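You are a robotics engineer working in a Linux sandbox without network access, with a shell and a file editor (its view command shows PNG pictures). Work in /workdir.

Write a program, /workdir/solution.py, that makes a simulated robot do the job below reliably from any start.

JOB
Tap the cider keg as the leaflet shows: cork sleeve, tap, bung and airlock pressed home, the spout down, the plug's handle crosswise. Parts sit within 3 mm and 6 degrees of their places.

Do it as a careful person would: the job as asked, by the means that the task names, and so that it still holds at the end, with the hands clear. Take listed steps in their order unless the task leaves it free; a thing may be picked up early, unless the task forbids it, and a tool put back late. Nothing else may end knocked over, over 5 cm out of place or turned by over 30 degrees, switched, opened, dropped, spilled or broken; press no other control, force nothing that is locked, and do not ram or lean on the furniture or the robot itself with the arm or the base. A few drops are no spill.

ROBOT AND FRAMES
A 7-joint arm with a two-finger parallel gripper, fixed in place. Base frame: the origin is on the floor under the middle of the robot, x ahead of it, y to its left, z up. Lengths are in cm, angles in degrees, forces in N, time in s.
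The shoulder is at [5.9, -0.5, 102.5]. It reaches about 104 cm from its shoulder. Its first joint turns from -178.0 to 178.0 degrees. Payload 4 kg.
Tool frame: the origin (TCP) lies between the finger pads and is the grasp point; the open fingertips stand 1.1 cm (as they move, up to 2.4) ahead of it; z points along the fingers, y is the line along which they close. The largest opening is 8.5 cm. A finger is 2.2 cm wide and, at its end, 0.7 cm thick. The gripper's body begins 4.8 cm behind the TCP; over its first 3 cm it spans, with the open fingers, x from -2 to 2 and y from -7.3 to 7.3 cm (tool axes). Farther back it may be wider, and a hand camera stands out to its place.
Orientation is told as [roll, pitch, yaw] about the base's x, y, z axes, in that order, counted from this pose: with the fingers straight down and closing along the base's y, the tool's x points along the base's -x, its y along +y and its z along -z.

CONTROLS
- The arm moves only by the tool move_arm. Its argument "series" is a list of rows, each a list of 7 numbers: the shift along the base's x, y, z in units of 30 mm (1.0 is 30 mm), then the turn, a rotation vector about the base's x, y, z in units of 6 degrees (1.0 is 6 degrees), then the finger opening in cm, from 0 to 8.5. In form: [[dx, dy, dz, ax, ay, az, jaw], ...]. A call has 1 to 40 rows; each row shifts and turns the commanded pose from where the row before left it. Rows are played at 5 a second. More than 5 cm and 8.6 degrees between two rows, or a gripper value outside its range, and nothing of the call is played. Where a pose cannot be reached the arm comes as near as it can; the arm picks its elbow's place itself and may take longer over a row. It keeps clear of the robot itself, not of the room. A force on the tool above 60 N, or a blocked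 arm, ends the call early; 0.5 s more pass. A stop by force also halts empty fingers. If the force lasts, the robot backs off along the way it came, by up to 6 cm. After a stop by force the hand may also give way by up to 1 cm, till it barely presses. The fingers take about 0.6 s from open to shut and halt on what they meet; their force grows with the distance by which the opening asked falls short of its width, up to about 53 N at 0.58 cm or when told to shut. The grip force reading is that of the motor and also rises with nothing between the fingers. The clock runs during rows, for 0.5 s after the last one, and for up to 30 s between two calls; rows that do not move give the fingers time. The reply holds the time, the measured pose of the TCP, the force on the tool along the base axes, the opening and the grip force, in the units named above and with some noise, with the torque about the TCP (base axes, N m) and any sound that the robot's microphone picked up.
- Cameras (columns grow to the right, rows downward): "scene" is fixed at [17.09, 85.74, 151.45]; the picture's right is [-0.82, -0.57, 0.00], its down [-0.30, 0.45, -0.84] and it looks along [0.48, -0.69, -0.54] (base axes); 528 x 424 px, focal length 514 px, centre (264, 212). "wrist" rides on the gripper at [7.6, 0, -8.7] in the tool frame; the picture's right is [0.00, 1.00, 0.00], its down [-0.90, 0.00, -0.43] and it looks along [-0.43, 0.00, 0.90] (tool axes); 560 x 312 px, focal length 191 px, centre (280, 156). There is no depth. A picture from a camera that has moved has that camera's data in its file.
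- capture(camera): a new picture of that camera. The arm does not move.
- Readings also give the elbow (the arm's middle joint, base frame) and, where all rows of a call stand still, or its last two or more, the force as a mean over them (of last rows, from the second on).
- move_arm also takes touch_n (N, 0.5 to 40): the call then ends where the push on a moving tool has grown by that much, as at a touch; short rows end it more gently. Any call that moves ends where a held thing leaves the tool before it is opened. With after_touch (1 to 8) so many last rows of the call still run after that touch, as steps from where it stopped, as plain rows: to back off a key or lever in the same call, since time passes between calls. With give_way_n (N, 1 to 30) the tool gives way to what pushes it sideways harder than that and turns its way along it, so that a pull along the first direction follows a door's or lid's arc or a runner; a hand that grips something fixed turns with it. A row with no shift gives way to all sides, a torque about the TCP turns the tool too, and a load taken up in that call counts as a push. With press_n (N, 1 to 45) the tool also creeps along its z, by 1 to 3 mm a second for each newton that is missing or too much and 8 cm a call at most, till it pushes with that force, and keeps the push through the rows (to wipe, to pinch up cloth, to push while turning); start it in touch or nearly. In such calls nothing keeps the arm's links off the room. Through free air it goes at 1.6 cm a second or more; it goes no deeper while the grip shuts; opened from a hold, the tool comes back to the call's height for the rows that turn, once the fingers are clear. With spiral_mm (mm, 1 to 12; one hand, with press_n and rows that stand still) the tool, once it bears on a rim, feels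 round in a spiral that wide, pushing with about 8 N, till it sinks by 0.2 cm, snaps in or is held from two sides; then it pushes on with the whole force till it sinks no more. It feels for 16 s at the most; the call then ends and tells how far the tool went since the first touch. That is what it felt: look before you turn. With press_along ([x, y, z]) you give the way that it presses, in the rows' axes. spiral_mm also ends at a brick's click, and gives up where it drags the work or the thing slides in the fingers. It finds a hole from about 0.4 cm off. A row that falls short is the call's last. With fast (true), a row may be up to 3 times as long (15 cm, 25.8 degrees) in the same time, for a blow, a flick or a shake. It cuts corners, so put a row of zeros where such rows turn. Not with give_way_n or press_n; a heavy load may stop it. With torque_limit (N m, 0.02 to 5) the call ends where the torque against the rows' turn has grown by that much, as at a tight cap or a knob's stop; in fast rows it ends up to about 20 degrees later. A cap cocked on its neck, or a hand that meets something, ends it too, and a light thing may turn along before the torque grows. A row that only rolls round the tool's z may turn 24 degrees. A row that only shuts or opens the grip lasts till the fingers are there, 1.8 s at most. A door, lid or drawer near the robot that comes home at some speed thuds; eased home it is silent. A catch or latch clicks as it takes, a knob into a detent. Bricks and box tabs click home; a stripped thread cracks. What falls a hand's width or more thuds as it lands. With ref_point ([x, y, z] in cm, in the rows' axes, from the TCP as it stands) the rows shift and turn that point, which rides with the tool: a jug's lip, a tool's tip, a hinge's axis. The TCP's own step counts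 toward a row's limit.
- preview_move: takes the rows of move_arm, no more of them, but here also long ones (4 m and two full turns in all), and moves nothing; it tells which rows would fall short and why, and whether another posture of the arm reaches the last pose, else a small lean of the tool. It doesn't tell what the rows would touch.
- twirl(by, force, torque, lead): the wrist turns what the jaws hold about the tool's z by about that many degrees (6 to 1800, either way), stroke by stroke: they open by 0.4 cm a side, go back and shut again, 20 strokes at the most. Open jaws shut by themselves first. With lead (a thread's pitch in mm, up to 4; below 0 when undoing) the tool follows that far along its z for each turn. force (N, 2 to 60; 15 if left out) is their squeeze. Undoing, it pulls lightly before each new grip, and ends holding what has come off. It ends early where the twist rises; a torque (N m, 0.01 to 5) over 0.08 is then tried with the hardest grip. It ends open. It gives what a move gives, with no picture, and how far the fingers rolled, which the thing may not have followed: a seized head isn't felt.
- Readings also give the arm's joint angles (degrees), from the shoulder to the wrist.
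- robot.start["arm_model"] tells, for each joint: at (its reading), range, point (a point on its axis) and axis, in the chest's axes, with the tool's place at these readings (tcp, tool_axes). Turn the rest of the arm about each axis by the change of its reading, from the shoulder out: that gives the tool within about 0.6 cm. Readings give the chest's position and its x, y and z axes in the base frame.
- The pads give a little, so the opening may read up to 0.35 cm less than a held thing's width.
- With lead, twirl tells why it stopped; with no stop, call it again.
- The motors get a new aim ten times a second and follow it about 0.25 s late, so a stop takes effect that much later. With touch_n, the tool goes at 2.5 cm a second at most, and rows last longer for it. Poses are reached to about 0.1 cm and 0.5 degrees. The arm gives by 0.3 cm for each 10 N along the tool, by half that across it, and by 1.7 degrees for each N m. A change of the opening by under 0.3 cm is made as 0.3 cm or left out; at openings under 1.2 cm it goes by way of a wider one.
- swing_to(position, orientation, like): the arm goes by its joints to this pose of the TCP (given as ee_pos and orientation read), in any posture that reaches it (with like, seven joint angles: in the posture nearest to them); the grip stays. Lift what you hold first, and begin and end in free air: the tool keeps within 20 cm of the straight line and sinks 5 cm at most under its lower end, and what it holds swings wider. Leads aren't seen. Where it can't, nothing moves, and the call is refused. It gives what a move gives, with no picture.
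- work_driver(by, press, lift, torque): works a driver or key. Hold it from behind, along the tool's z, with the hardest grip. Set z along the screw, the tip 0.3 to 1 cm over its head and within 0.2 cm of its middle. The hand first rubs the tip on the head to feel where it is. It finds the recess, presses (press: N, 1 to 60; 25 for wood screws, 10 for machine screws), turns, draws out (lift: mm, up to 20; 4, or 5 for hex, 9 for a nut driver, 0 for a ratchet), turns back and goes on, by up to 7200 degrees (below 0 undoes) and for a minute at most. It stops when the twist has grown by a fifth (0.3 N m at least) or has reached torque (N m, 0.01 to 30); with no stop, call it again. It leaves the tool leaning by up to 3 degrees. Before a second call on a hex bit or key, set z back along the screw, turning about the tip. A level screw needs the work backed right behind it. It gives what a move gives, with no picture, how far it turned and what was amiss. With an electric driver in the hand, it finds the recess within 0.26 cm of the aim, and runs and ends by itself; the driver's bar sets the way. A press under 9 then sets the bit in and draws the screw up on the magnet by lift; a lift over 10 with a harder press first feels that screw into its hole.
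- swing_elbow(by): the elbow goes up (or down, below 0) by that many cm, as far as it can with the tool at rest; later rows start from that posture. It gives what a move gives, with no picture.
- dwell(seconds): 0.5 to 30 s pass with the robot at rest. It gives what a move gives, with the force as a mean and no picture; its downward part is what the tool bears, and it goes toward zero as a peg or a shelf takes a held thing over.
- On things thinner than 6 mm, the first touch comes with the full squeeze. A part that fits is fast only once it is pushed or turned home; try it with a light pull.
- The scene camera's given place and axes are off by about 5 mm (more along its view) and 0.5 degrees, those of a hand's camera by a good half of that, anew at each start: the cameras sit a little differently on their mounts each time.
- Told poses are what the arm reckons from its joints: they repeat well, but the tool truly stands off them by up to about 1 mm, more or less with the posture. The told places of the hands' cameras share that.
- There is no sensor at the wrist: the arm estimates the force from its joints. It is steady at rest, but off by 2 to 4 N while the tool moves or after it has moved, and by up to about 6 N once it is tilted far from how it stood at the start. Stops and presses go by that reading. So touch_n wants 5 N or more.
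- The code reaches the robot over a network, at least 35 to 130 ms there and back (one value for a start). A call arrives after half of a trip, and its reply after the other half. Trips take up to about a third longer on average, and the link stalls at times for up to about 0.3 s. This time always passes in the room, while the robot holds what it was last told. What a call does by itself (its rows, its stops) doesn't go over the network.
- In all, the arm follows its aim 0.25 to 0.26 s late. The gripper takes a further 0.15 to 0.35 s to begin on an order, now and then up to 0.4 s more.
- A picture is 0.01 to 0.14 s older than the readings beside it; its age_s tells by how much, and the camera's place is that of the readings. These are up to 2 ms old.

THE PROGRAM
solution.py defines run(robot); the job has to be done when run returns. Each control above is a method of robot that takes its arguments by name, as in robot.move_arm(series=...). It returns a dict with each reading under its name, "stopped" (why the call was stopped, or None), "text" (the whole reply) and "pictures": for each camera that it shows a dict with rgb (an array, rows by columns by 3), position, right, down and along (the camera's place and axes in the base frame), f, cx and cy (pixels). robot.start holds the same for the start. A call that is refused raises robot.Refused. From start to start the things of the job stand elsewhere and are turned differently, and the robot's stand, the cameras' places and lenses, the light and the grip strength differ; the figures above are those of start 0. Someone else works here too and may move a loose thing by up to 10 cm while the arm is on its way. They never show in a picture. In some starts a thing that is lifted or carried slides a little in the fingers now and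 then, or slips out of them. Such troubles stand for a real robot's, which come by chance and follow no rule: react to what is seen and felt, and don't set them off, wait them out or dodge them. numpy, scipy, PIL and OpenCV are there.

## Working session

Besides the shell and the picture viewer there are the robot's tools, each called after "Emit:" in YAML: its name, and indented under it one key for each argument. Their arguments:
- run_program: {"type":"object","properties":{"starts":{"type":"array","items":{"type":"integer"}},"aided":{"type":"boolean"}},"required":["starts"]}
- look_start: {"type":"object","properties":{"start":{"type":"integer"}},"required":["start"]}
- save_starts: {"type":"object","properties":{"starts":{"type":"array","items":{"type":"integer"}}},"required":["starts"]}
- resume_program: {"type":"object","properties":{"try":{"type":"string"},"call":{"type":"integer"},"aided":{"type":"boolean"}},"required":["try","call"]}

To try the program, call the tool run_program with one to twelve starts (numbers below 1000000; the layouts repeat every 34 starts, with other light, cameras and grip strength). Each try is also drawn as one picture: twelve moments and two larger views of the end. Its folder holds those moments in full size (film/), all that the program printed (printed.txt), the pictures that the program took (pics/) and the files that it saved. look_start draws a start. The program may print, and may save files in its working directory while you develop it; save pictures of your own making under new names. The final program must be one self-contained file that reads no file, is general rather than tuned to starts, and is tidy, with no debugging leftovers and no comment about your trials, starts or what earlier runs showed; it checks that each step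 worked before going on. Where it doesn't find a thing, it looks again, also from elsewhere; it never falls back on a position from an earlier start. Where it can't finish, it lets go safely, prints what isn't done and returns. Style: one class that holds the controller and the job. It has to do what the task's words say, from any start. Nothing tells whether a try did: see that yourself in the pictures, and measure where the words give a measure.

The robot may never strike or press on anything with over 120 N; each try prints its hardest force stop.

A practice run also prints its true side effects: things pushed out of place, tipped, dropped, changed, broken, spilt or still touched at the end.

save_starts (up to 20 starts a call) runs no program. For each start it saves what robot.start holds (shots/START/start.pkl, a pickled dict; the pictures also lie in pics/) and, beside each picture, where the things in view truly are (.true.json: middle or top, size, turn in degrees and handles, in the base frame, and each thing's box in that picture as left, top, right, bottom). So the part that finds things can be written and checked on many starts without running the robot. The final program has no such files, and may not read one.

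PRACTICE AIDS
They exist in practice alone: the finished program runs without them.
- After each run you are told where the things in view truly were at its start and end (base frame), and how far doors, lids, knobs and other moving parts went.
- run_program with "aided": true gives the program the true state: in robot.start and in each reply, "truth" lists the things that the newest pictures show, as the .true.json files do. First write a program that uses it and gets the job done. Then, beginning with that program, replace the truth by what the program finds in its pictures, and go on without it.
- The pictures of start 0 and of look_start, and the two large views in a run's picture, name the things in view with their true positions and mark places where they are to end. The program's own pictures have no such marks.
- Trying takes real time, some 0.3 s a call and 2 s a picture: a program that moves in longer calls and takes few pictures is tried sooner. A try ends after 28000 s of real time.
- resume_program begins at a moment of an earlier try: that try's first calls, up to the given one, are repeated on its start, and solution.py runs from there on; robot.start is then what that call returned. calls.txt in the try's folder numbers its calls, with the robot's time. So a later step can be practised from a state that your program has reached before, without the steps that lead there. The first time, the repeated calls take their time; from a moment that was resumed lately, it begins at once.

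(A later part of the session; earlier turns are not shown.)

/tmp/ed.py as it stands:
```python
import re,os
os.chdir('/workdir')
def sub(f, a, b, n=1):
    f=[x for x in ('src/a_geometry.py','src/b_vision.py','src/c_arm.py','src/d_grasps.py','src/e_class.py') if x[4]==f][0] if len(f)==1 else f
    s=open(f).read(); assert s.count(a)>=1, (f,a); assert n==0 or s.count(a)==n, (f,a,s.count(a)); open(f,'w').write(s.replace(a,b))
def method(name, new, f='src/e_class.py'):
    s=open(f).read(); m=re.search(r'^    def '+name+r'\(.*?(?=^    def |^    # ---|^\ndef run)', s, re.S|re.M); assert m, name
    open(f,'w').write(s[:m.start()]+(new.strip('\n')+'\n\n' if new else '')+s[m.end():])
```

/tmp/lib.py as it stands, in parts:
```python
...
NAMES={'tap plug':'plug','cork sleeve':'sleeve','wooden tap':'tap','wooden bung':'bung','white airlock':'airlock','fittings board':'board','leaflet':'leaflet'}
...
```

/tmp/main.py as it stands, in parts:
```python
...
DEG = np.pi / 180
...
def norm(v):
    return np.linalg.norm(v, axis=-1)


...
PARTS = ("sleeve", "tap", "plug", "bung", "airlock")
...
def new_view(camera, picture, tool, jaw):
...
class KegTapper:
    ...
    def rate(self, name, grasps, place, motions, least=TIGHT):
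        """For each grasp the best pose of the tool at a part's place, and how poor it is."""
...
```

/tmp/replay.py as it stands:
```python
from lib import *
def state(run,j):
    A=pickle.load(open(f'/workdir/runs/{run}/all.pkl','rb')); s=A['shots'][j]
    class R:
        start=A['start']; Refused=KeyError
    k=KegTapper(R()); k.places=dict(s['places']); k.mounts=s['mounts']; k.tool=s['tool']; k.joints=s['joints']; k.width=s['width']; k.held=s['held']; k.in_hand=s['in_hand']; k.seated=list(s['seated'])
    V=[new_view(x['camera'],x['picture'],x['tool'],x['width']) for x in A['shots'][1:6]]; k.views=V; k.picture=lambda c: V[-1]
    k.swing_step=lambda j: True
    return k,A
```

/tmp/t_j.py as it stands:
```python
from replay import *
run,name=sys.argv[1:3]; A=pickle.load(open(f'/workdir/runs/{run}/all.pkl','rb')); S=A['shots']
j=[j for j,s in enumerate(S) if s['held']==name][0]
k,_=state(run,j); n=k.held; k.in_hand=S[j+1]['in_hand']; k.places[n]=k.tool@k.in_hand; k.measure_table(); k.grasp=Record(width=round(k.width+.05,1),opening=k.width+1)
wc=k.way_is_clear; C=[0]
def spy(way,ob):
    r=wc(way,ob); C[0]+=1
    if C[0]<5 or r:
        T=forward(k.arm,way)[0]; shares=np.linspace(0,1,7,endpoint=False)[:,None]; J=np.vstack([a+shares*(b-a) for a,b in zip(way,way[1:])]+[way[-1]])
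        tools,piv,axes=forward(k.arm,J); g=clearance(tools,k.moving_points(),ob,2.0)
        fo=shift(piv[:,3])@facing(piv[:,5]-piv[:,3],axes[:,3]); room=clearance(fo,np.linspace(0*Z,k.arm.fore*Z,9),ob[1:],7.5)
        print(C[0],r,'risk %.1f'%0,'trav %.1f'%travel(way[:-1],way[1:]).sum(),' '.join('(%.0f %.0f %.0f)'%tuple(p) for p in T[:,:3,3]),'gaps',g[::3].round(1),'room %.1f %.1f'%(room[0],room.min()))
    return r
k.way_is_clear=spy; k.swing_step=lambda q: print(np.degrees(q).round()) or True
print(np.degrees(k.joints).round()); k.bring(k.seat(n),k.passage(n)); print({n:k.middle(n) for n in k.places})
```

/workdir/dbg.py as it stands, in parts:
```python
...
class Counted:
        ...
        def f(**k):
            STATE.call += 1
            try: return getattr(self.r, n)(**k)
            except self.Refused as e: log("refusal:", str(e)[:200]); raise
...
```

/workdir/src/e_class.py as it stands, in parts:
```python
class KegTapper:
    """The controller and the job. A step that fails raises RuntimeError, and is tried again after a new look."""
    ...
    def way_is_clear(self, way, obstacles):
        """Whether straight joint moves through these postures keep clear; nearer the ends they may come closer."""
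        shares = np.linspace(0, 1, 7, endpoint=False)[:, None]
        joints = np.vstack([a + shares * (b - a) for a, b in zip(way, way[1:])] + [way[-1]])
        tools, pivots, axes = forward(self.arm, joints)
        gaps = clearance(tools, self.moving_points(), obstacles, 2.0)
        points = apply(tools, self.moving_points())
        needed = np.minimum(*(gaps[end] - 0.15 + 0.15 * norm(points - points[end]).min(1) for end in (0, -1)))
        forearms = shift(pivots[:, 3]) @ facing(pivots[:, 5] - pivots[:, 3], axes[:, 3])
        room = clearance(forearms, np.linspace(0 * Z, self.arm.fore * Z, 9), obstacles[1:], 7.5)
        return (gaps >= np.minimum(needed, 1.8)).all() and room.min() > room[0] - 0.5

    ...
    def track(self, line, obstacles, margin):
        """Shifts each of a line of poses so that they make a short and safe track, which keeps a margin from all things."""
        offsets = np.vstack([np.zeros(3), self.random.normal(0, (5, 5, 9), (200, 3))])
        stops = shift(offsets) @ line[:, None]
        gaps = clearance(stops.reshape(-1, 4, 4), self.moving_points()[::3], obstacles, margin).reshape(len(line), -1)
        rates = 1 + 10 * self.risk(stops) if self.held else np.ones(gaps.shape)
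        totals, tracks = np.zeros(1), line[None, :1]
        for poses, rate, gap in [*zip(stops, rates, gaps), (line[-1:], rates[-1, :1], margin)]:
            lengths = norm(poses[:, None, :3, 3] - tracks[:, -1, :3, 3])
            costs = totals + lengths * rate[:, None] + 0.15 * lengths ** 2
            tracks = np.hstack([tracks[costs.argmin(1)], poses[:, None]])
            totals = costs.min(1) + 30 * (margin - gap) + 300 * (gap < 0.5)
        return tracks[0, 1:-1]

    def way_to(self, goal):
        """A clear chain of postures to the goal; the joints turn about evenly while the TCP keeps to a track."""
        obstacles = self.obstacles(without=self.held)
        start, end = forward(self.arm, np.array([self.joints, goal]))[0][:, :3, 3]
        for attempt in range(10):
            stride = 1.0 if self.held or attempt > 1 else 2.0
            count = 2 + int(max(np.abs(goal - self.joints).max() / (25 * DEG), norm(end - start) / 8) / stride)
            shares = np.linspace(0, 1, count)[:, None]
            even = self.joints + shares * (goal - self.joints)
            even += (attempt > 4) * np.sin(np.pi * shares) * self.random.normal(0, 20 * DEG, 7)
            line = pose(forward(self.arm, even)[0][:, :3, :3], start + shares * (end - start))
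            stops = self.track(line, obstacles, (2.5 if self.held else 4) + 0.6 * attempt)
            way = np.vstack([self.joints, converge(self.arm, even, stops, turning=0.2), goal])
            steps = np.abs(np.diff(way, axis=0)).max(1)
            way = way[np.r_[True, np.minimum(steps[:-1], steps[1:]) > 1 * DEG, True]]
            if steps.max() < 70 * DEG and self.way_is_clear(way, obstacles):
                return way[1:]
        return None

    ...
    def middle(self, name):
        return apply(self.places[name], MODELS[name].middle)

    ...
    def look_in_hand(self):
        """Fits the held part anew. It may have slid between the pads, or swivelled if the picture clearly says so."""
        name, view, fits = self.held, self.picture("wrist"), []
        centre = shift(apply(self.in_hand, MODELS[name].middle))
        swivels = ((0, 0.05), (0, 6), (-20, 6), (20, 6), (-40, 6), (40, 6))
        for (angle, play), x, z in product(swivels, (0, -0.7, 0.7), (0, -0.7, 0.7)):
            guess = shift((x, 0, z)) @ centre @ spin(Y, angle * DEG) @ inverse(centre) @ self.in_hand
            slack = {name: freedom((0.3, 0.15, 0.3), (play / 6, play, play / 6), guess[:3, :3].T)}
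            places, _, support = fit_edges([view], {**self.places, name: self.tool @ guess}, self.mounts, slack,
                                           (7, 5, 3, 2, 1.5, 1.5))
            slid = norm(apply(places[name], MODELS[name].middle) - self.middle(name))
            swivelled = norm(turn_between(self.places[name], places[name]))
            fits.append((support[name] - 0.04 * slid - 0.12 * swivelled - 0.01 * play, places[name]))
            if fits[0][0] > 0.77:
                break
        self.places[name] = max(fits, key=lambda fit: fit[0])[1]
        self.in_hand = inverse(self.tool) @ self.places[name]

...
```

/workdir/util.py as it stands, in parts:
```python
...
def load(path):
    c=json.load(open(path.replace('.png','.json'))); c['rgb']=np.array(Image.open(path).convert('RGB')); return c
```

```bash
cd /tmp && sed -i 's/g\[::3\]/g[::2]/' t_j.py; OMP_NUM_THREADS=1 python t_j.py 026_start0 plug | grep -v '^\['; OMP_NUM_THREADS=1 python t_j.py 026_start41 sleeve | grep -v '^\[';  OMP_NUM_THREADS=1 python t_j.py 027_start58 tap | grep -v '^\['
```

```text
1 False risk 0.0 trav 0.8 (69 17 84) (66 16 88) (61 13 88) (57 12 89) (55 12 90) (53 6 91) (53 -2 92) gaps [2.  2.  2.  2.  2.  2.  2.  2.  2.  2.  2.  2.  2.  2.  2.  2.  1.9 2.  2.  2.  1.1 1.5] room 7.5 7.5
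2 False risk 0.0 trav 0.8 (69 17 84) (65 17 87) (65 15 87) (63 11 90) (61 12 91) (53 6 88) (53 -2 92) gaps [2.  2.  2.  2.  2.  2.  2.  2.  2.  2.  2.  2.  2.  2.  2.  1.1 0.1 1.8 2.  1.8 0.5 1.5] room 7.5 7.5
3 False risk 0.0 trav 0.8 (69 17 84) (65 16 88) (62 14 91) (58 11 93) (57 10 95) (52 5 91) (53 -2 92) gaps [2.  2.  2.  2.  2.  2.  2.  2.  2.  2.  2.  2.  2.  2.  2.  2.  1.5 2.  2.  2.  1.2 1.5] room 7.5 7.5
4 False risk 0.0 trav 0.8 (69 17 84) (67 17 87) (63 16 87) (60 15 90) (56 12 93) (53 6 91) (53 -2 92) gaps [2.  2.  2.  2.  2.  2.  2.  2.  2.  2.  2.  2.  2.  2.  2.  2.  1.5 2.  2.  2.  1.2 1.5] room 7.5 7.5
8 True risk 0.0 trav 1.0 (69 17 84) (65 18 91) (62 16 95) (62 15 99) (58 10 101) (50 3 97) (53 -2 92) gaps [2.  2.  2.  2.  2.  2.  2.  2.  2.  2.  2.  2.  2.  2.  2.  2.  2.  2.  2.  2.  2.  1.5] room 7.5 7.5
{'keg': array([69.45, -2.  , 84.93]), 'board': array([53.82, 19.66, 75.69]), 'leaflet': array([90.2 , 38.45, 87.51]), 'tap': array([53.87, -1.96, 83.61]), 'sleeve': array([58.88, -1.96, 84.05]), 'bung': array([58.77, 37.92, 75.65]), 'airlock': array([66.34, 11.91, 75.61]), 'plug': array([68.6 , 17.66, 81.42])}
1 False risk 0.0 trav 0.3 (32 48 83) (34 45 84) (35 39 86) (34 31 85) (34 27 83) (32 23 82) (31 18 81) (33 14 86) gaps [2.  2.  2.  2.  2.  2.  2.  2.  2.  2.  2.  2.  2.  2.  2.  2.  2.  2.  2.  2.  2.  2.  2.  1.5 1.1] room 7.5 7.5
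2 False risk 0.0 trav 0.4 (32 48 83) (35 46 85) (36 43 86) (36 36 87) (37 30 85) (37 29 86) (36 26 90) (33 14 86) gaps [ 2.   2.   2.   2.   2.   2.   2.   2.   2.   2.   2.   2.   2.   2.   2.   2.   2.   2.   2.   2.   2.   2.   0.3 -0.7  0.6] room 7.5 7.5
3 False risk 0.0 trav 0.4 (32 48 83) (40 43 87) (40 36 88) (41 31 86) (35 29 85) (33 28 84) (30 24 83) (33 14 86) gaps [2.  2.  2.  2.  2.  2.  2.  2.  2.  2.  2.  2.  2.  2.  2.  2.  2.  2.  2.  2.  2.  2.  2.  1.5 1.1] room 7.5 7.5
4 False risk 0.0 trav 0.4 (32 48 83) (34 45 86) (38 41 89) (39 33 88) (33 26 83) (30 23 84) (29 19 85) (33 14 86) gaps [2.  2.  2.  2.  2.  2.  2.  2.  2.  2.  2.  2.  2.  2.  2.  2.  2.  2.  2.  2.  2.  2.  2.  2.  1.4] room 7.5 7.5
9 True risk 0.0 trav 0.7 (32 48 83) (36 48 89) (38 44 92) (38 37 92) (34 31 91) (27 21 89) (26 22 90) (33 14 86) gaps [2.  2.  2.  2.  2.  2.  2.  2.  2.  2.  2.  2.  2.  2.  2.  2.  2.  2.  2.  2.  2.  2.  2.  2.  1.8] room 7.5 7.5
{'keg': array([49.33, 13.02, 84.91]), 'board': array([37.47, 40.7 , 75.69]), 'leaflet': array([72.92, 35.39, 87.51]), 'tap': array([35.47, 36.88, 78.23]), 'sleeve': array([34.63, 47.17, 81.23]), 'bung': array([49.96, 35.62, 75.6 ]), 'airlock': array([28.62, 48.37, 75.82]), 'plug': array([43.96, 26.63, 75.47])}
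1 False risk 0.0 trav 0.4 (50 14 86) (51 11 85) (50 7 85) (48 4 85) (45 0 84) (44 -7 86) gaps [2.  2.  2.  2.  2.  2.  2.  2.  2.  2.  2.  2.  2.  2.  2.  2.  1.6 1.3] room 7.5 7.5
2 False risk 0.0 trav 0.5 (50 14 86) (50 11 86) (50 8 84) (48 3 83) (45 0 82) (44 -7 86) gaps [2.  2.  2.  2.  2.  2.  2.  2.  2.  2.  2.  2.  2.  2.  2.  1.5 1.5 1.2] room 7.5 7.5
3 False risk 0.0 trav 0.4 (50 14 86) (49 11 84) (47 4 84) (44 -0 85) (44 -7 86) gaps [2.  2.  2.  2.  2.  2.  2.  2.  2.  2.  2.  2.  2.  1.4 1.5] room 7.5 7.5
4 False risk 0.0 trav 0.5 (50 14 86) (50 11 87) (47 7 85) (43 2 83) (44 -7 86) gaps [2.  2.  2.  2.  2.  2.  2.  2.  2.  2.  2.  2.  2.  1.6 1.5] room 7.5 7.5
6 True risk 0.0 trav 1.1 (50 14 86) (46 11 89) (39 10 91) (39 9 92) (42 2 88) (44 -7 86) gaps [2.  2.  2.  2.  2.  2.  2.  2.  2.  2.  2.  2.  2.  2.  2.  2.  2.  1.7] room 7.5 7.5
{'keg': array([64.48, -7.05, 84.91]), 'board': array([54.1 , 17.96, 75.69]), 'leaflet': array([87.34, 32.74, 87.51]), 'tap': array([51.08, 13.98, 83.98]), 'sleeve': array([53.92, -7.11, 84.03]), 'bung': array([41.53, 24.8 , 75.65]), 'airlock': array([51.34, 31.85, 75.59]), 'plug': array([47.42, -5.11, 76.54])}
```

```bash
cd /tmp && cat > e5.py <<'E'
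from ed import *
sub('e','''        offsets = np.vstack([np.zeros(3), self.random.normal(0, (5, 5, 9), (200, 3))])
''','''        offsets = self.random.normal(0, (7, 7, 12), (200, 3)) * np.linspace(0, 1, 200)[:, None] ** 0.7
''')
sub('e','''            costs = totals + lengths * rate[:, None] + 0.15 * lengths ** 2
''','''            costs = totals + lengths * rate[:, None] + (0.15 if min(lengths.shape) > 1 else 0.5) * lengths ** 2
''')
sub('e','gaps[end] - 0.15 + 0.15 * norm(points - points[end]).min(1)','0.75 * gaps[end] - 0.1 + 0.1 * norm(points - points[end]).min(1)')
sub('e','np.minimum(needed, 1.8)','np.minimum(needed, 1.5)')
E
python e5.py;  OMP_NUM_THREADS=1 python t_way.py
```

```text
start0 sle n5 L32 z87 r4 R2.5 (0.3s) | tap n5 L19 z86 r4 R2.5 (0.3s) | plu n6 L41 z100 r8 R4.8 (2.1s) | bun n8 L49 z103 r15 R1.7 (0.1s) | air n6 L37 z107 r23 R2.1 (0.3s)
start1 sle n6 L40 z87 r7 R1.6 (0.3s) | tap n4 L26 z86 r3 R1.9 (0.1s) | plu n10 L56 z92 r9 R3.7 (2.2s) | bun n7 L39 z103 r26 R1.5 (0.1s) | air n9 L57 z107 r11 R2.7 (0.3s)
start41 sle n7 L44 z87 r7 R1.7 (0.3s) | tap n6 L27 z87 r2 R2.3 (0.3s) | plu n6 L60 z108 r4 R9.8 (1.5s) | bun n6 L34 z103 r26 R1.3 (0.1s) | air n8 L61 z106 r0 R3.4 (0.2s)
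start42 sle n6 L29 z86 r8 R1.4 (0.2s) | tap n4 L25 z86 r3 R1.7 (0.1s) | plu n8 L45 z95 r3 R6.7 (1.1s) | bun n7 L48 z104 r12 R1.9 (0.3s) | air n7 L37 z105 r25 R1.6 (0.2s)
start36 sle n6 L37 z87 r6 R1.7 (0.2s) | tap n5 L25 z87 r5 R2.2 (0.3s) | plu n6 L46 z100 r9 R4.5 (1.8s) | bun n7 L37 z103 r27 R1.4 (0.1s) | air n7 L41 z106 r13 R1.8 (0.4s)
start39 sle n6 L38 z87 r9 R1.5 (0.2s) | tap n5 L27 z86 r5 R2.2 (0.2s) | plu n6 L31 z92 r10 R2.2 (0.3s) | bun n8 L56 z103 r0 R3.3 (0.2s) | air n9 L56 z107 r19 R2.6 (0.9s)
start45 sle n6 L32 z88 r8 R1.7 (0.5s) | tap n5 L26 z87 r5 R1.3 (0.1s) | plu n8 L46 z92 r4 R3.5 (0.2s) | bun n8 L47 z104 r21 R1.6 (0.2s) | air n7 L39 z106 r27 R1.7 (0.2s)
start50 sle n6 L32 z86 r12 R0.9 (0.1s) | tap n5 L26 z86 r9 R0.9 (0.1s) | plu n8 L33 z94 r11 R2.3 (0.6s) | bun n6 L43 z103 r7 R2.2 (0.1s) | air n9 L39 z106 r30 R1.7 (0.7s)
start51 sle n5 L31 z87 r7 R2.0 (0.3s) | tap n5 L22 z87 r3 R2.2 (0.2s) | plu n8 L49 z94 r9 R3.9 (0.3s)
start52 sle n6 L36 z88 r6 R3.1 (0.5s) | tap n5 L23 z86 r5 R2.5 (0.3s) | plu n9 L60 z95 r7 R4.6 (0.8s) | bun n8 L46 z103 r25 R1.6 (0.1s) | air n6 L38 z108 r25 R2.1 (0.3s)
start53 
start56 sle n6 L29 z87 r7 R2.0 (0.3s) | tap n5 L20 z87 r2 R2.0 (0.3s) | plu n8 L41 z93 r8 R3.7 (0.3s) | bun n8 L44 z107 r26 R2.1 (3.5s) | air n8 L48 z107 r22 R2.1 (0.2s)
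start57 sle n6 L27 z87 r10 R1.1 (0.2s) | tap n5 L20 z87 r5 R1.6 (0.2s)
start58 sle n6 L34 z87 r6 R2.5 (0.4s) | tap n4 L25 z86 r4 R2.1 (0.1s) | plu n7 L26 z92 r9 R2.9 (0.5s) | bun n7 L48 z103 r3 R3.0 (0.2s) | air n8 L49 z105 r14 R2.2 (0.1s)
start62 sle n6 L36 z88 r10 R1.0 (0.4s) | tap n6 L30 z86 r8 R1.2 (0.3s) | plu n8 L45 z92 r12 R2.2 (0.4s)
start63 sle n6 L33 z88 r9 R1.4 (0.2s) | tap n6 L30 z88 r3 R2.4 (0.5s) | plu n3 L16 z93 r9 R2.0 (0.4s) | bun n9 L44 z102 r24 R1.5 (0.2s) | air n6 L32 z104 r25 R1.4 (0.2s)
```

```bash
cd /tmp && sed -i 's/(2.5 if self.held else 4) + 0.6 \* attempt/(2.5 if self.held else 4) + 0.4 * attempt/' /workdir/src/e_class.py && cat > t_k.py <<'E'
from lib import *
from multiprocessing import Pool
def one(f):
    A=pickle.load(open(f,'rb')); S=A['shots']; out=[]; cnt=0
    k=KegTapper(Record(start=A['start']))
    for j,s in enumerate(S[:-1]):
        if not s['held'] or s['camera']!='wrist': cnt=0; continue
        cnt+=1; n=s['held']; t=[x for x in s['truth'] if NAMES[x['name']]==n]
        if cnt>2: continue
        k.places=dict(s['places']); k.mounts=s['mounts']; k.tool=s['tool']; k.held=n
        if cnt==1: k.in_hand=s['in_hand']
        k.places[n]=k.tool@k.in_hand; k.picture=lambda c:new_view('wrist',s['picture'],s['tool'],s['width'])
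        tl=lambda T: np.degrees(np.arccos(np.clip(T[2,2],-1,1))); before=tl(k.places[n]); t0=time.process_time(); k.look_in_hand()
        if t: out.append((n,f.split('start')[-1][:2],cnt,before,tl(k.places[n]),t[0]['tilt'],k.middle(n)-t[0]['centre'],time.process_time()-t0))
    return out
if __name__=='__main__':
    with Pool(2) as p: R=sum(p.map(one,sorted(glob.glob('/workdir/runs/'+sys.argv[1]+'/all.pkl'))),[])
    for n in PARTS:
        r=[x for x in R if x[0]==n]; print(n,len(r),'pos rms %.2f max %.2f'%(np.sqrt(np.mean([x[6]@x[6] for x in r])),max(norm(x[6]) for x in r)),'cpu %.1f'%np.mean([x[7] for x in r]),' '.join('%s.%d:%.0f>%.0f(%d)'%x[1:6] for x in r if abs(x[4]-x[5])>2.5 or abs(x[3]-x[4])>2))
E
OMP_NUM_THREADS=1 python t_k.py '02[67]_*'
```

```text
sleeve 33 pos rms 0.18 max 0.34 cpu 0.9 0/.1:90>84(87) 0/.2:89>89(93) 1/.1:90>87(90) 42.1:89>89(93) 42.1:0>0(4) 42.2:90>94(97) 36.1:88>87(90) 36.2:89>89(92) 39.1:90>87(90) 39.2:89>89(92) 45.1:91>87(90) 45.2:90>90(93) 50.1:90>86(89) 50.2:89>89(92) 51.1:88>92(95) 52.1:89>86(89) 52.2:90>90(93) 53.1:89>87(90) 56.1:88>86(90) 56.2:89>89(92) 57.1:88>88(92) 57.2:89>89(92) 58.1:89>87(90) 58.2:90>90(93) 62.1:90>85(88) 62.2:90>90(93)
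tap 29 pos rms 0.15 max 0.25 cpu 2.2 57.1:90>88(87)
plug 52 pos rms 0.37 max 0.75 cpu 1.3 1/.1:95>95(92) 1/.1:102>100(101) 41.1:93>98(98) 41.1:95>99(100) 50.2:2>3(7)
bung 30 pos rms 0.19 max 0.37 cpu 0.9 36.1:4>4(1) 36.2:5>1(1) 58.1:3>3(0) 62.2:89>86(85) 63.1:88>90(90)
airlock 24 pos rms 0.27 max 0.64 cpu 1.0 42.2:1>5(1) 36.1:91>86(88) 45.1:89>83(88) 45.2:0>4(4) 56.1:91>87(88) 58.1:89>86(88) 63.1:89>87(88)
```

```bash
cd /tmp && cat > e6.py <<'E'
from ed import *
sub('e','''            fits.append((support[name] - 0.04 * slid - 0.12 * swivelled - 0.01 * play, places[name]))
''','''            if play < 1 or swivelled > 7 * DEG:
                fits.append((support[name] - 0.04 * slid - 0.12 * swivelled - 0.01 * play, places[name]))
''')
E
python e6.py; sed -i "s/k.middle(n)-t\[0\]\['centre'\],time/(k.middle(n)-t[0]['centre'])@k.tool[:3,:3],time/; s/'cpu %.1f'%np.mean(\[x\[7\] for x in r\]),/np.mean([x[6] for x in r],0),np.std([x[6] for x in r],0),' '.join('%s.%d%s'%(x[1],x[2],x[6]) for x in r if norm(x[6])>.45),/; s/>2.5 or/>3.5 or/" t_k.py; OMP_NUM_THREADS=1 python t_k.py '02[67]_*'
```

```text
sleeve 33 pos rms 0.31 max 1.01 [-0.04 -0.01  0.07] [0.16 0.11 0.22] 0/.2[ 0.41 -0.03 -0.92] 42.1[-0.32 -0.05  0.35] 51.1[-0.24  0.07  0.47] 42.1:89>89(93) 42.1:0>0(4) 51.1:88>88(95) 57.1:88>88(92)
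tap 29 pos rms 0.16 max 0.29 [0.01 0.03 0.  ] [0.08 0.12 0.07]  
plug 52 pos rms 0.41 max 0.85 [ 0.19  0.   -0.24] [0.18 0.11 0.17] 1/.1[ 0.11 -0.07 -0.61] 1/.1[ 0.22  0.08 -0.47] 1/.2[ 0.35 -0.15 -0.31] 1/.2[ 0.36 -0.18 -0.35] 41.1[ 0.51 -0.06 -0.46] 41.2[ 0.5  -0.07 -0.57] 41.1[ 0.49 -0.14 -0.52] 41.2[ 0.59  0.2  -0.59] 41.2[ 0.37 -0.   -0.34] 42.2[ 0.36 -0.09 -0.41] 45.1[ 0.33 -0.06 -0.37] 45.2[ 0.35 -0.   -0.3 ] 50.1[ 0.41 -0.02 -0.38] 50.2[ 0.26  0.06 -0.43] 51.2[ 0.57  0.12 -0.47] 52.1[ 0.4  -0.06 -0.35] 62.1[ 0.37 -0.14 -0.34] 62.2[ 0.25 -0.16 -0.38] 41.1:93>93(98) 41.2:89>89(94) 41.1:95>95(100) 41.2:5>5(0) 50.2:2>3(7)
bung 30 pos rms 0.21 max 0.52 [ 0.    0.03 -0.04] [0.1  0.11 0.14] 36.2[ 0.03  0.07 -0.52] 36.2:5>5(1) 62.2:89>89(85)
airlock 24 pos rms 0.30 max 0.57 [ 0.03  0.01 -0.07] [0.16 0.1  0.23] 0/.1[ 0.19  0.14 -0.46] 36.2[-0.28  0.19  0.31] 58.1[ 0.32  0.11 -0.46] 36.1:91>84(88) 56.2:4>6(2)
```

```bash
cd /workdir; ls; wc -l src/*.py; cat build.sh; cat src/a_geometry.py
```

```text
P.pkl
P2.pkl
P3.pkl
base.py
build.sh
crop.py
dbg.py
dbg_rec.py
fitdev.py
pics
runs
shapes.py
shots
solution.py
src
src_v1
src_v2
src_v3
start0
t1.py
t2.py
t3.py
t4.py
t5.py
util.py
  274 src/a_geometry.py
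  263 src/b_vision.py
  122 src/c_arm.py
   89 src/d_grasps.py
  753 src/e_class.py
 1501 total
#!/bin/sh
cd /workdir && cat src/[a-y]_*.py $1 > solution.py && cd /tmp && mkdir -p chk && cd chk && python -c "import sys; sys.path.insert(0,'/workdir'); import solution"
"""Taps the cider keg: cork sleeve, tap, plug, bung and airlock, in the leaflet's order.

Lengths are in cm, forces in N and angles in radians unless said otherwise. A pose is a 4 x 4 matrix.
A part's own frame has its origin at the shoulder that seats, with z pointing out of the hole.
"""
from contextlib import suppress
from functools import lru_cache
from itertools import islice, product
from types import SimpleNamespace as Record

import cv2
import numpy as np
from scipy.spatial import ConvexHull
from scipy.spatial.transform import Rotation

X, Y, Z = np.eye(3)
DEG = np.pi / 180
TABLE = 74.0
FINGERS_DOWN = np.diag([-1.0, 1.0, -1.0])
WIDE_OPEN = 8.5
MAST = np.array([-6.0, 18.0])


# ---------------------------------------------------------------- poses

def norm(v):
    return np.linalg.norm(v, axis=-1)


def unit(v):
    return v / np.maximum(norm(v), 1e-9)[..., None]


def pose(turn=np.eye(3), at=(0, 0, 0)):
    turn, at = np.asarray(turn, float), np.asarray(at, float)
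    out = np.zeros(np.broadcast_shapes(turn.shape[:-2], at.shape[:-1]) + (4, 4))
    out[..., :3, :3], out[..., :3, 3], out[..., 3, 3] = turn, at, 1
    return out


def shift(by):
    return pose(at=by)


def spin(axis, angle):
    vectors = np.asarray(angle, float)[..., None] * axis
    turns = Rotation.from_rotvec(vectors.reshape(-1, 3)).as_matrix()
    return pose(turns.reshape(vectors.shape + (3,)))


def facing(z, y):
    """The turn that has this z axis, and its y axis as near to the given one as can be."""
    x = unit(np.cross(y, z))
    z = np.broadcast_to(unit(np.asarray(z, float)), x.shape)
    return pose(np.stack([x, np.cross(z, x), z], -1))


def twist(step):
    return pose(Rotation.from_rotvec(step[3:]).as_matrix(), step[:3])


def inverse(T):
    return np.linalg.inv(T)


def about(place, motion):
    """A motion that is given in the frame of a place, in the base frame."""
    return place @ motion @ inverse(place)


def apply(T, points):
    return np.asarray(points, float) @ np.swapaxes(T[..., :3, :3], -1, -2) + (
        T[:3, 3] if T.ndim == 2 else T[..., None, :3, 3])


def turn_between(start, goal):
    return Rotation.from_matrix(goal[..., :3, :3] @ np.swapaxes(start[..., :3, :3], -1, -2)).as_rotvec()


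def circle(count):
    return np.arange(count) * 2 * np.pi / count


def heading(angle):
    return np.stack([np.cos(angle), np.sin(angle), np.zeros_like(angle)], -1)


def bearing(v):
    return np.arctan2(v[1], v[0])


def slope(azimuth, elevation):
    return np.cos(elevation)[..., None] * heading(azimuth) + np.sin(elevation)[..., None] * Z


def grid(*axes):
    return np.stack(np.meshgrid(*axes, indexing="ij"), -1).reshape(-1, len(axes)).astype(float)


# ---------------------------------------------------------------- shapes

def box(x, y, z):
    return grid(x, y, z)


def lathe(*profile, sides=24):
    """Corners of a body of revolution about z, from (radius, height) pairs."""
    return np.vstack([radius * heading(circle(sides)) + height * Z for radius, height in profile])


def solid(*corners, colour=None):
    """The convex hull of the corners, with its planes and the two planes that meet in each edge."""
    corners = np.vstack(corners)
    hull = ConvexHull(corners)
    face, side = np.nonzero(hull.neighbors > np.arange(len(hull.neighbors))[:, None])
    left, right = hull.equations[face], hull.equations[hull.neighbors[face, side]]
    bend = (left[:, :3] * right[:, :3]).sum(1)
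    real = bend < 0.99999
    ends = np.stack([hull.simplices[face, (side + 1) % 3], hull.simplices[face, (side + 2) % 3]], 1)
    return Record(corners=corners[hull.vertices], faces=corners[hull.simplices], edges=corners[ends[real]],
                  left=left[real], right=right[real], sharp=bend[real] < 0.4,
                  planes=np.unique(hull.equations.round(5), axis=0), colour=colour)


def skin(body, pitch):
    """Points all over a solid's surface, about a pitch apart; corners and edges come first."""
    count = int(np.ptp(body.corners, axis=0).max() / pitch * 2) + 2
    shares = grid(*[np.linspace(0, 1, count)] * 2)
    shares = np.column_stack([shares, 1 - shares.sum(1)])[shares.sum(1) <= 1]
    along = np.linspace(0, 1, count)[:, None, None]
    points = np.vstack([body.corners, *(along * body.edges[:, 0] + (1 - along) * body.edges[:, 1]),
                        *(shares @ body.faces)])
    return points[np.unique(np.round(points / pitch), axis=0, return_index=True)[1]]


def ring(place, radius, radial=False):
    """A circle marked on a surface: its line segments and the surface's normal at each."""
    out = heading(circle(32)) @ place[:3, :3].T
    points = place[:3, 3] + radius * out
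    return np.stack([points, np.roll(points, -1, 0)], 1), out if radial else np.tile(place[:3, 2], (32, 1))


def model(solids, marks=(), bulk=None, spots=(), snaps=True, twists=0, **more):
    """Solids, marks and printed spots are what a camera sees of a thing; the hand keeps clear of its bulk."""
    corners = np.vstack([body.corners for body in solids])
    middle = (corners.min(0) + corners.max(0)) / 2
    bulk = bulk or solids
    pitch = max(0.5, norm(corners - middle).max() / 8)
    return Record(solids=solids, marks=marks, bulk=bulk, painted=[*solids, *spots], corners=corners, middle=middle,
                  radius=norm(corners - middle).max(), skin=np.vstack([skin(body, pitch) for body in bulk]),
                  snaps=snaps, twists=twists, **more)


def keg_model():
    """The keg on its cradle: origin on the table under the bung hole, x from the tap's head to the back."""
    def girth(x):
        return 8.32 - 1.31 * (x / 11) ** 2

    def staves(xs, sides):
        return apply(axis, lathe(*[(girth(x), x) for x in xs], sides=sides))

    axis = shift(13.5 * Z) @ facing(X, Z)
    cradle = [solid(box((x - 1.05, x + 1.05), (-7.96, 7.96), (0,)), box((x - 1.05, x + 1.05), (-6.27, 6.27), (8,)))
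              for x in (-5, 5)]
    feet = [solid(box((x - 1.15, x + 1.15), (-9.95, 9.95), (0, 0.2))) for x in (-5, 5)]
    rim = lathe((6.2, -11), (7.05, -11), (6.2, -10), (7.25, -10), sides=16).reshape(4, 16, 3)
    chime = [solid(apply(axis, rim[:, [k - 1, k]].reshape(-1, 3))) for k in range(16)]
    marks = [ring(axis @ shift(side * x * Z), girth(x) + 0.05, radial=True)
             for x in (4.19, 5.81, 8.98, 10.61) for side in (-1, 1)]
    marks += [ring(TAP_HOLE, 1.17), ring(TAP_HOLE, 1.79), ring(shift(21.72 * Z), 1.47)]
    return model([solid(staves(np.linspace(-11, 11, 11), 48), colour="wood")] + cradle + feet, marks,
                 [solid(staves((-10.4, -7, -3, 0, 3, 7, 11), 20))] + chime + cradle + feet)


def board_model():
    """The board that the tap and the sleeve lie on: origin on the table, x towards its rail."""
    blocks = [((-8, 8), (-10, 10), (0, 0.8)), ((3.17, 8), (-10, 10), (0, 3.38)),
              ((-4.29, -1.19), (-5.27, -2.73), (0.8, 3.2))]
    holes = [ring(shift((5.57, y, 3.38)), radius) for y, radius in ((-7, 0.63), (0, 1.52), (7, 0.52))]
    return model([solid(box(*block), colour="blue") for block in blocks], holes)


def leaflet_model():
    """The leaflet on its stand: origin on the table under the middle of its lower edge, x to its back."""
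    slope = shift(0.2 * Z) @ spin(Y, -62 * DEG)
    sheet = apply(slope, box((0, 30.3), (-21, 21), (-0.3, 0)))
    drawings = [solid(apply(slope, lathe((size, 0), (size, 0.1), sides=8) + (x, y, 0)), colour="walnut")
                for x, y, size in ((20.5, 15.3, 4.3), (6.5, -5, 4.3), (8, -15.3, 3.3))]
    return model([solid(sheet, colour="paper")], bulk=[solid(sheet, box((0, 20), (-21, 21), (0,)))], spots=drawings)


def tap_solids():
    bends = ((0, 5.81, 0), (0, 6.97, 10), (-0.48, 7.5, 50), (-1.2, 7.73, 82), (-2.3, 7.97, 90))
    discs = [apply(shift((0, y, z)) @ spin(X, angle * DEG), lathe((0.79, 0), sides=16)) for y, z, angle in bends]
    pieces = [lathe((0.53, -2.6), (0.73, -2.3), (0.73, 0)), lathe((1.16, 0), (1.26, 0.3), (1.11, 1.05)),
              lathe((1.14, 1.05), (1.14, 2.2)), box((-1.31, 1.31), (-1.4, 1.4), (2.2, 5.8))]
    return [solid(piece, colour="wood") for piece in pieces + [np.vstack(discs[k:k + 2]) for k in range(4)]]


def plug_solids():
    handle = np.vstack([box((-1.72, 1.72), (-0.54, 0.54), (0.86, 2.34)), box((-1.95, 1.95), (-0.31, 0.31), (0.86, 2.34)),
                        box((-1.72, 1.72), (-0.31, 0.31), (0.63, 2.57))])
    pieces = [lathe((0.38, -2.53), (0.53, -2.23), (0.53, 0)), lathe((0.91, 0), (0.91, 0.37)),
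              lathe((0.6, 0.37), (0.6, 0.63)), handle]
    return [solid(piece, colour="walnut") for piece in pieces]


def stopper(nose, head, bore, **more):
    """A stepped stopper with a bore; nose and head are each (radius, length, chamfer)."""
    (r0, l0, c0), (r1, l1, c1) = nose, head
    solids = [solid(lathe((r0 - c0, -l0), (r0, c0 - l0), (r0, 0), sides=32), colour="wood"),
              solid(lathe((r1, 0), (r1, l1 - c1), (r1 - c1, l1), sides=32), colour="wood")]
    marks = [ring(shift(l1 * Z), bore), ring(shift(-l0 * Z) @ spin(X, np.pi), bore)]
    return model(solids, marks, nose=l0, back=l1, holds=[(None, 2 * r1, 0.0, l1 - c1, 0)], rolls=None, **more)


def airlock_solids():
    white = [lathe((0.38, -1.96), (0.53, -1.56), (0.53, 0)), lathe((0.9, 0), (0.9, 0.42)),
             lathe((0.9, 0.42), (1.64, 1.05), (1.64, 4.42), sides=32)]
    cap = lathe((1.67, 4.42), (1.67, 5.29), (1.52, 5.44), sides=32)
    return [solid(piece, colour="white") for piece in white] + [solid(cap, colour="red")]


# A part goes into its host at "seat", given in the host's frame; "rolls" are its right turns about its own
# axis (None: any). "nose" is the length that goes in and "back" the height of the face that can be pressed.
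# Each of its "holds" is (the roll of the closing line or None for any, width, from height, to height), and
# each of its "rests" the (tilt, roll), in degrees, at which it can be laid down; the better ones come first.
TAP_HOLE = shift((-10.4, 0, 10)) @ facing(-X, Z)
PLUG_HOLE = shift((0, 1.4, 4.0)) @ facing(Y, Z)
MODELS = {
    "keg": keg_model(),
    "board": board_model(),
    "leaflet": leaflet_model(),
    "sleeve": stopper((1.21, 1.8, 0.12), (1.61, 2.0, 0.1), 0.69, host="keg", seat=TAP_HOLE, rests=[(0, 0), (90, 0)]),
    "tap": model(tap_solids(), [ring(PLUG_HOLE, 0.6)], host="sleeve", seat=shift(2.0 * Z), rolls=(0,),
                 nose=2.6, back=5.8, rests=[(90, 0), (90, 180)],
                 holds=[(0, 2.62, 2.2, 5.8, 0.6), (np.pi / 2, 2.8, 2.2, 5.8, 0.6), (None, 2.45, 0.1, 1.5, 0)]),
    "plug": model(plug_solids(), host="tap", seat=PLUG_HOLE, rolls=(0, np.pi), nose=2.53, back=2.57, snaps=False,
                  rests=[(100, 90), (0, 0), (90, 45)], holds=[(0, 3.95, 0.7, 2.5, 0), (np.pi / 2, 1.08, 0.7, 2.5, 1.0)]),
    "bung": stopper((1.45, 1.6, 0.19), (2.0, 1.8, 0.17), 0.52, host="keg", seat=shift(21.8 * Z), rests=[(0, 0), (90, 0)],
                    twists=2),
    "airlock": model(airlock_solids(), host="bung", seat=shift(1.8 * Z), rolls=None, nose=1.96, back=5.44,
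                     rests=[(90, 0)], holds=[(None, 3.3, 1.05, 5.3, 0)]),
}
FIXTURES = ("keg", "board", "leaflet")
PARTS = ("sleeve", "tap", "plug", "bung", "airlock")


def fingertip(jaw):
    """How far ahead of the TCP the fingertips stand at this opening."""
    return np.sqrt(5.75 ** 2 - (jaw / 2 - 0.57) ** 2) - 3.33


def finger_solids(jaw):
    tip, half, knuckle = fingertip(jaw), jaw / 2, 6.2 + 0.08 * jaw
    pieces = [
        [box((-1.1, 1.1), (half, half + 0.75), (tip - 3.8, tip))],
        [box((-0.8, 0.8), (half + 0.5, half + 1.25), (tip - 1.9,)),
         box((-1.4, 1.4), (half + 0.2, half + 3.1), (tip - 5.7, tip - 4.6))],
        [box((-1.95, 1.95), (half + 0.1, half + 1.4), (tip - 5.1, tip - 3.9)), box((-1.95, 1.95), (0.7, 2), (-8.4, -7.2))],
        [box((-1.4, 1.4), (half + 1.8, half + 3.1), (tip - 5.7, tip - 4.6)),
         box((-1.4, 1.4), (knuckle - 1.5, knuckle), (tip - 10.2 + 0.14 * (WIDE_OPEN - jaw), tip - 8.2)),
         box((-1.4, 1.4), (3,), (-9.2,))],
    ]
    return [solid(np.vstack(piece) * (1, side, 1)) for piece in pieces for side in (-1, 1)]


CAMERA = shift((7.6, 0, -8.7)) @ spin(Y, -25.4 * DEG) @ spin(Z, np.pi / 2)
PALM = solid(box((-2.2, 2.2), (-3.2, 3.2), (-6.1,)), lathe((3.9, -9), (4.0, -14), sides=12))
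WRIST = [solid(lathe((4.4, -13), (4.7, -31), sides=12)),
         solid(apply(CAMERA, box((-2.3, 2.3), (-1.7, 1.7), (-2.7, 0.2)))),
         solid(box((3,), (-1.2, 1.2), (-13.5, -11.5)), box((8.5,), (-1.2, 1.2), (-11.5, -10))),
         solid(box((3, 7.5), (-4.7, 4.7), (-17.5, -13.8))),
         solid(box((-5.7, -3), (-1.5, 1.5), (-13, -8.5)))]
```

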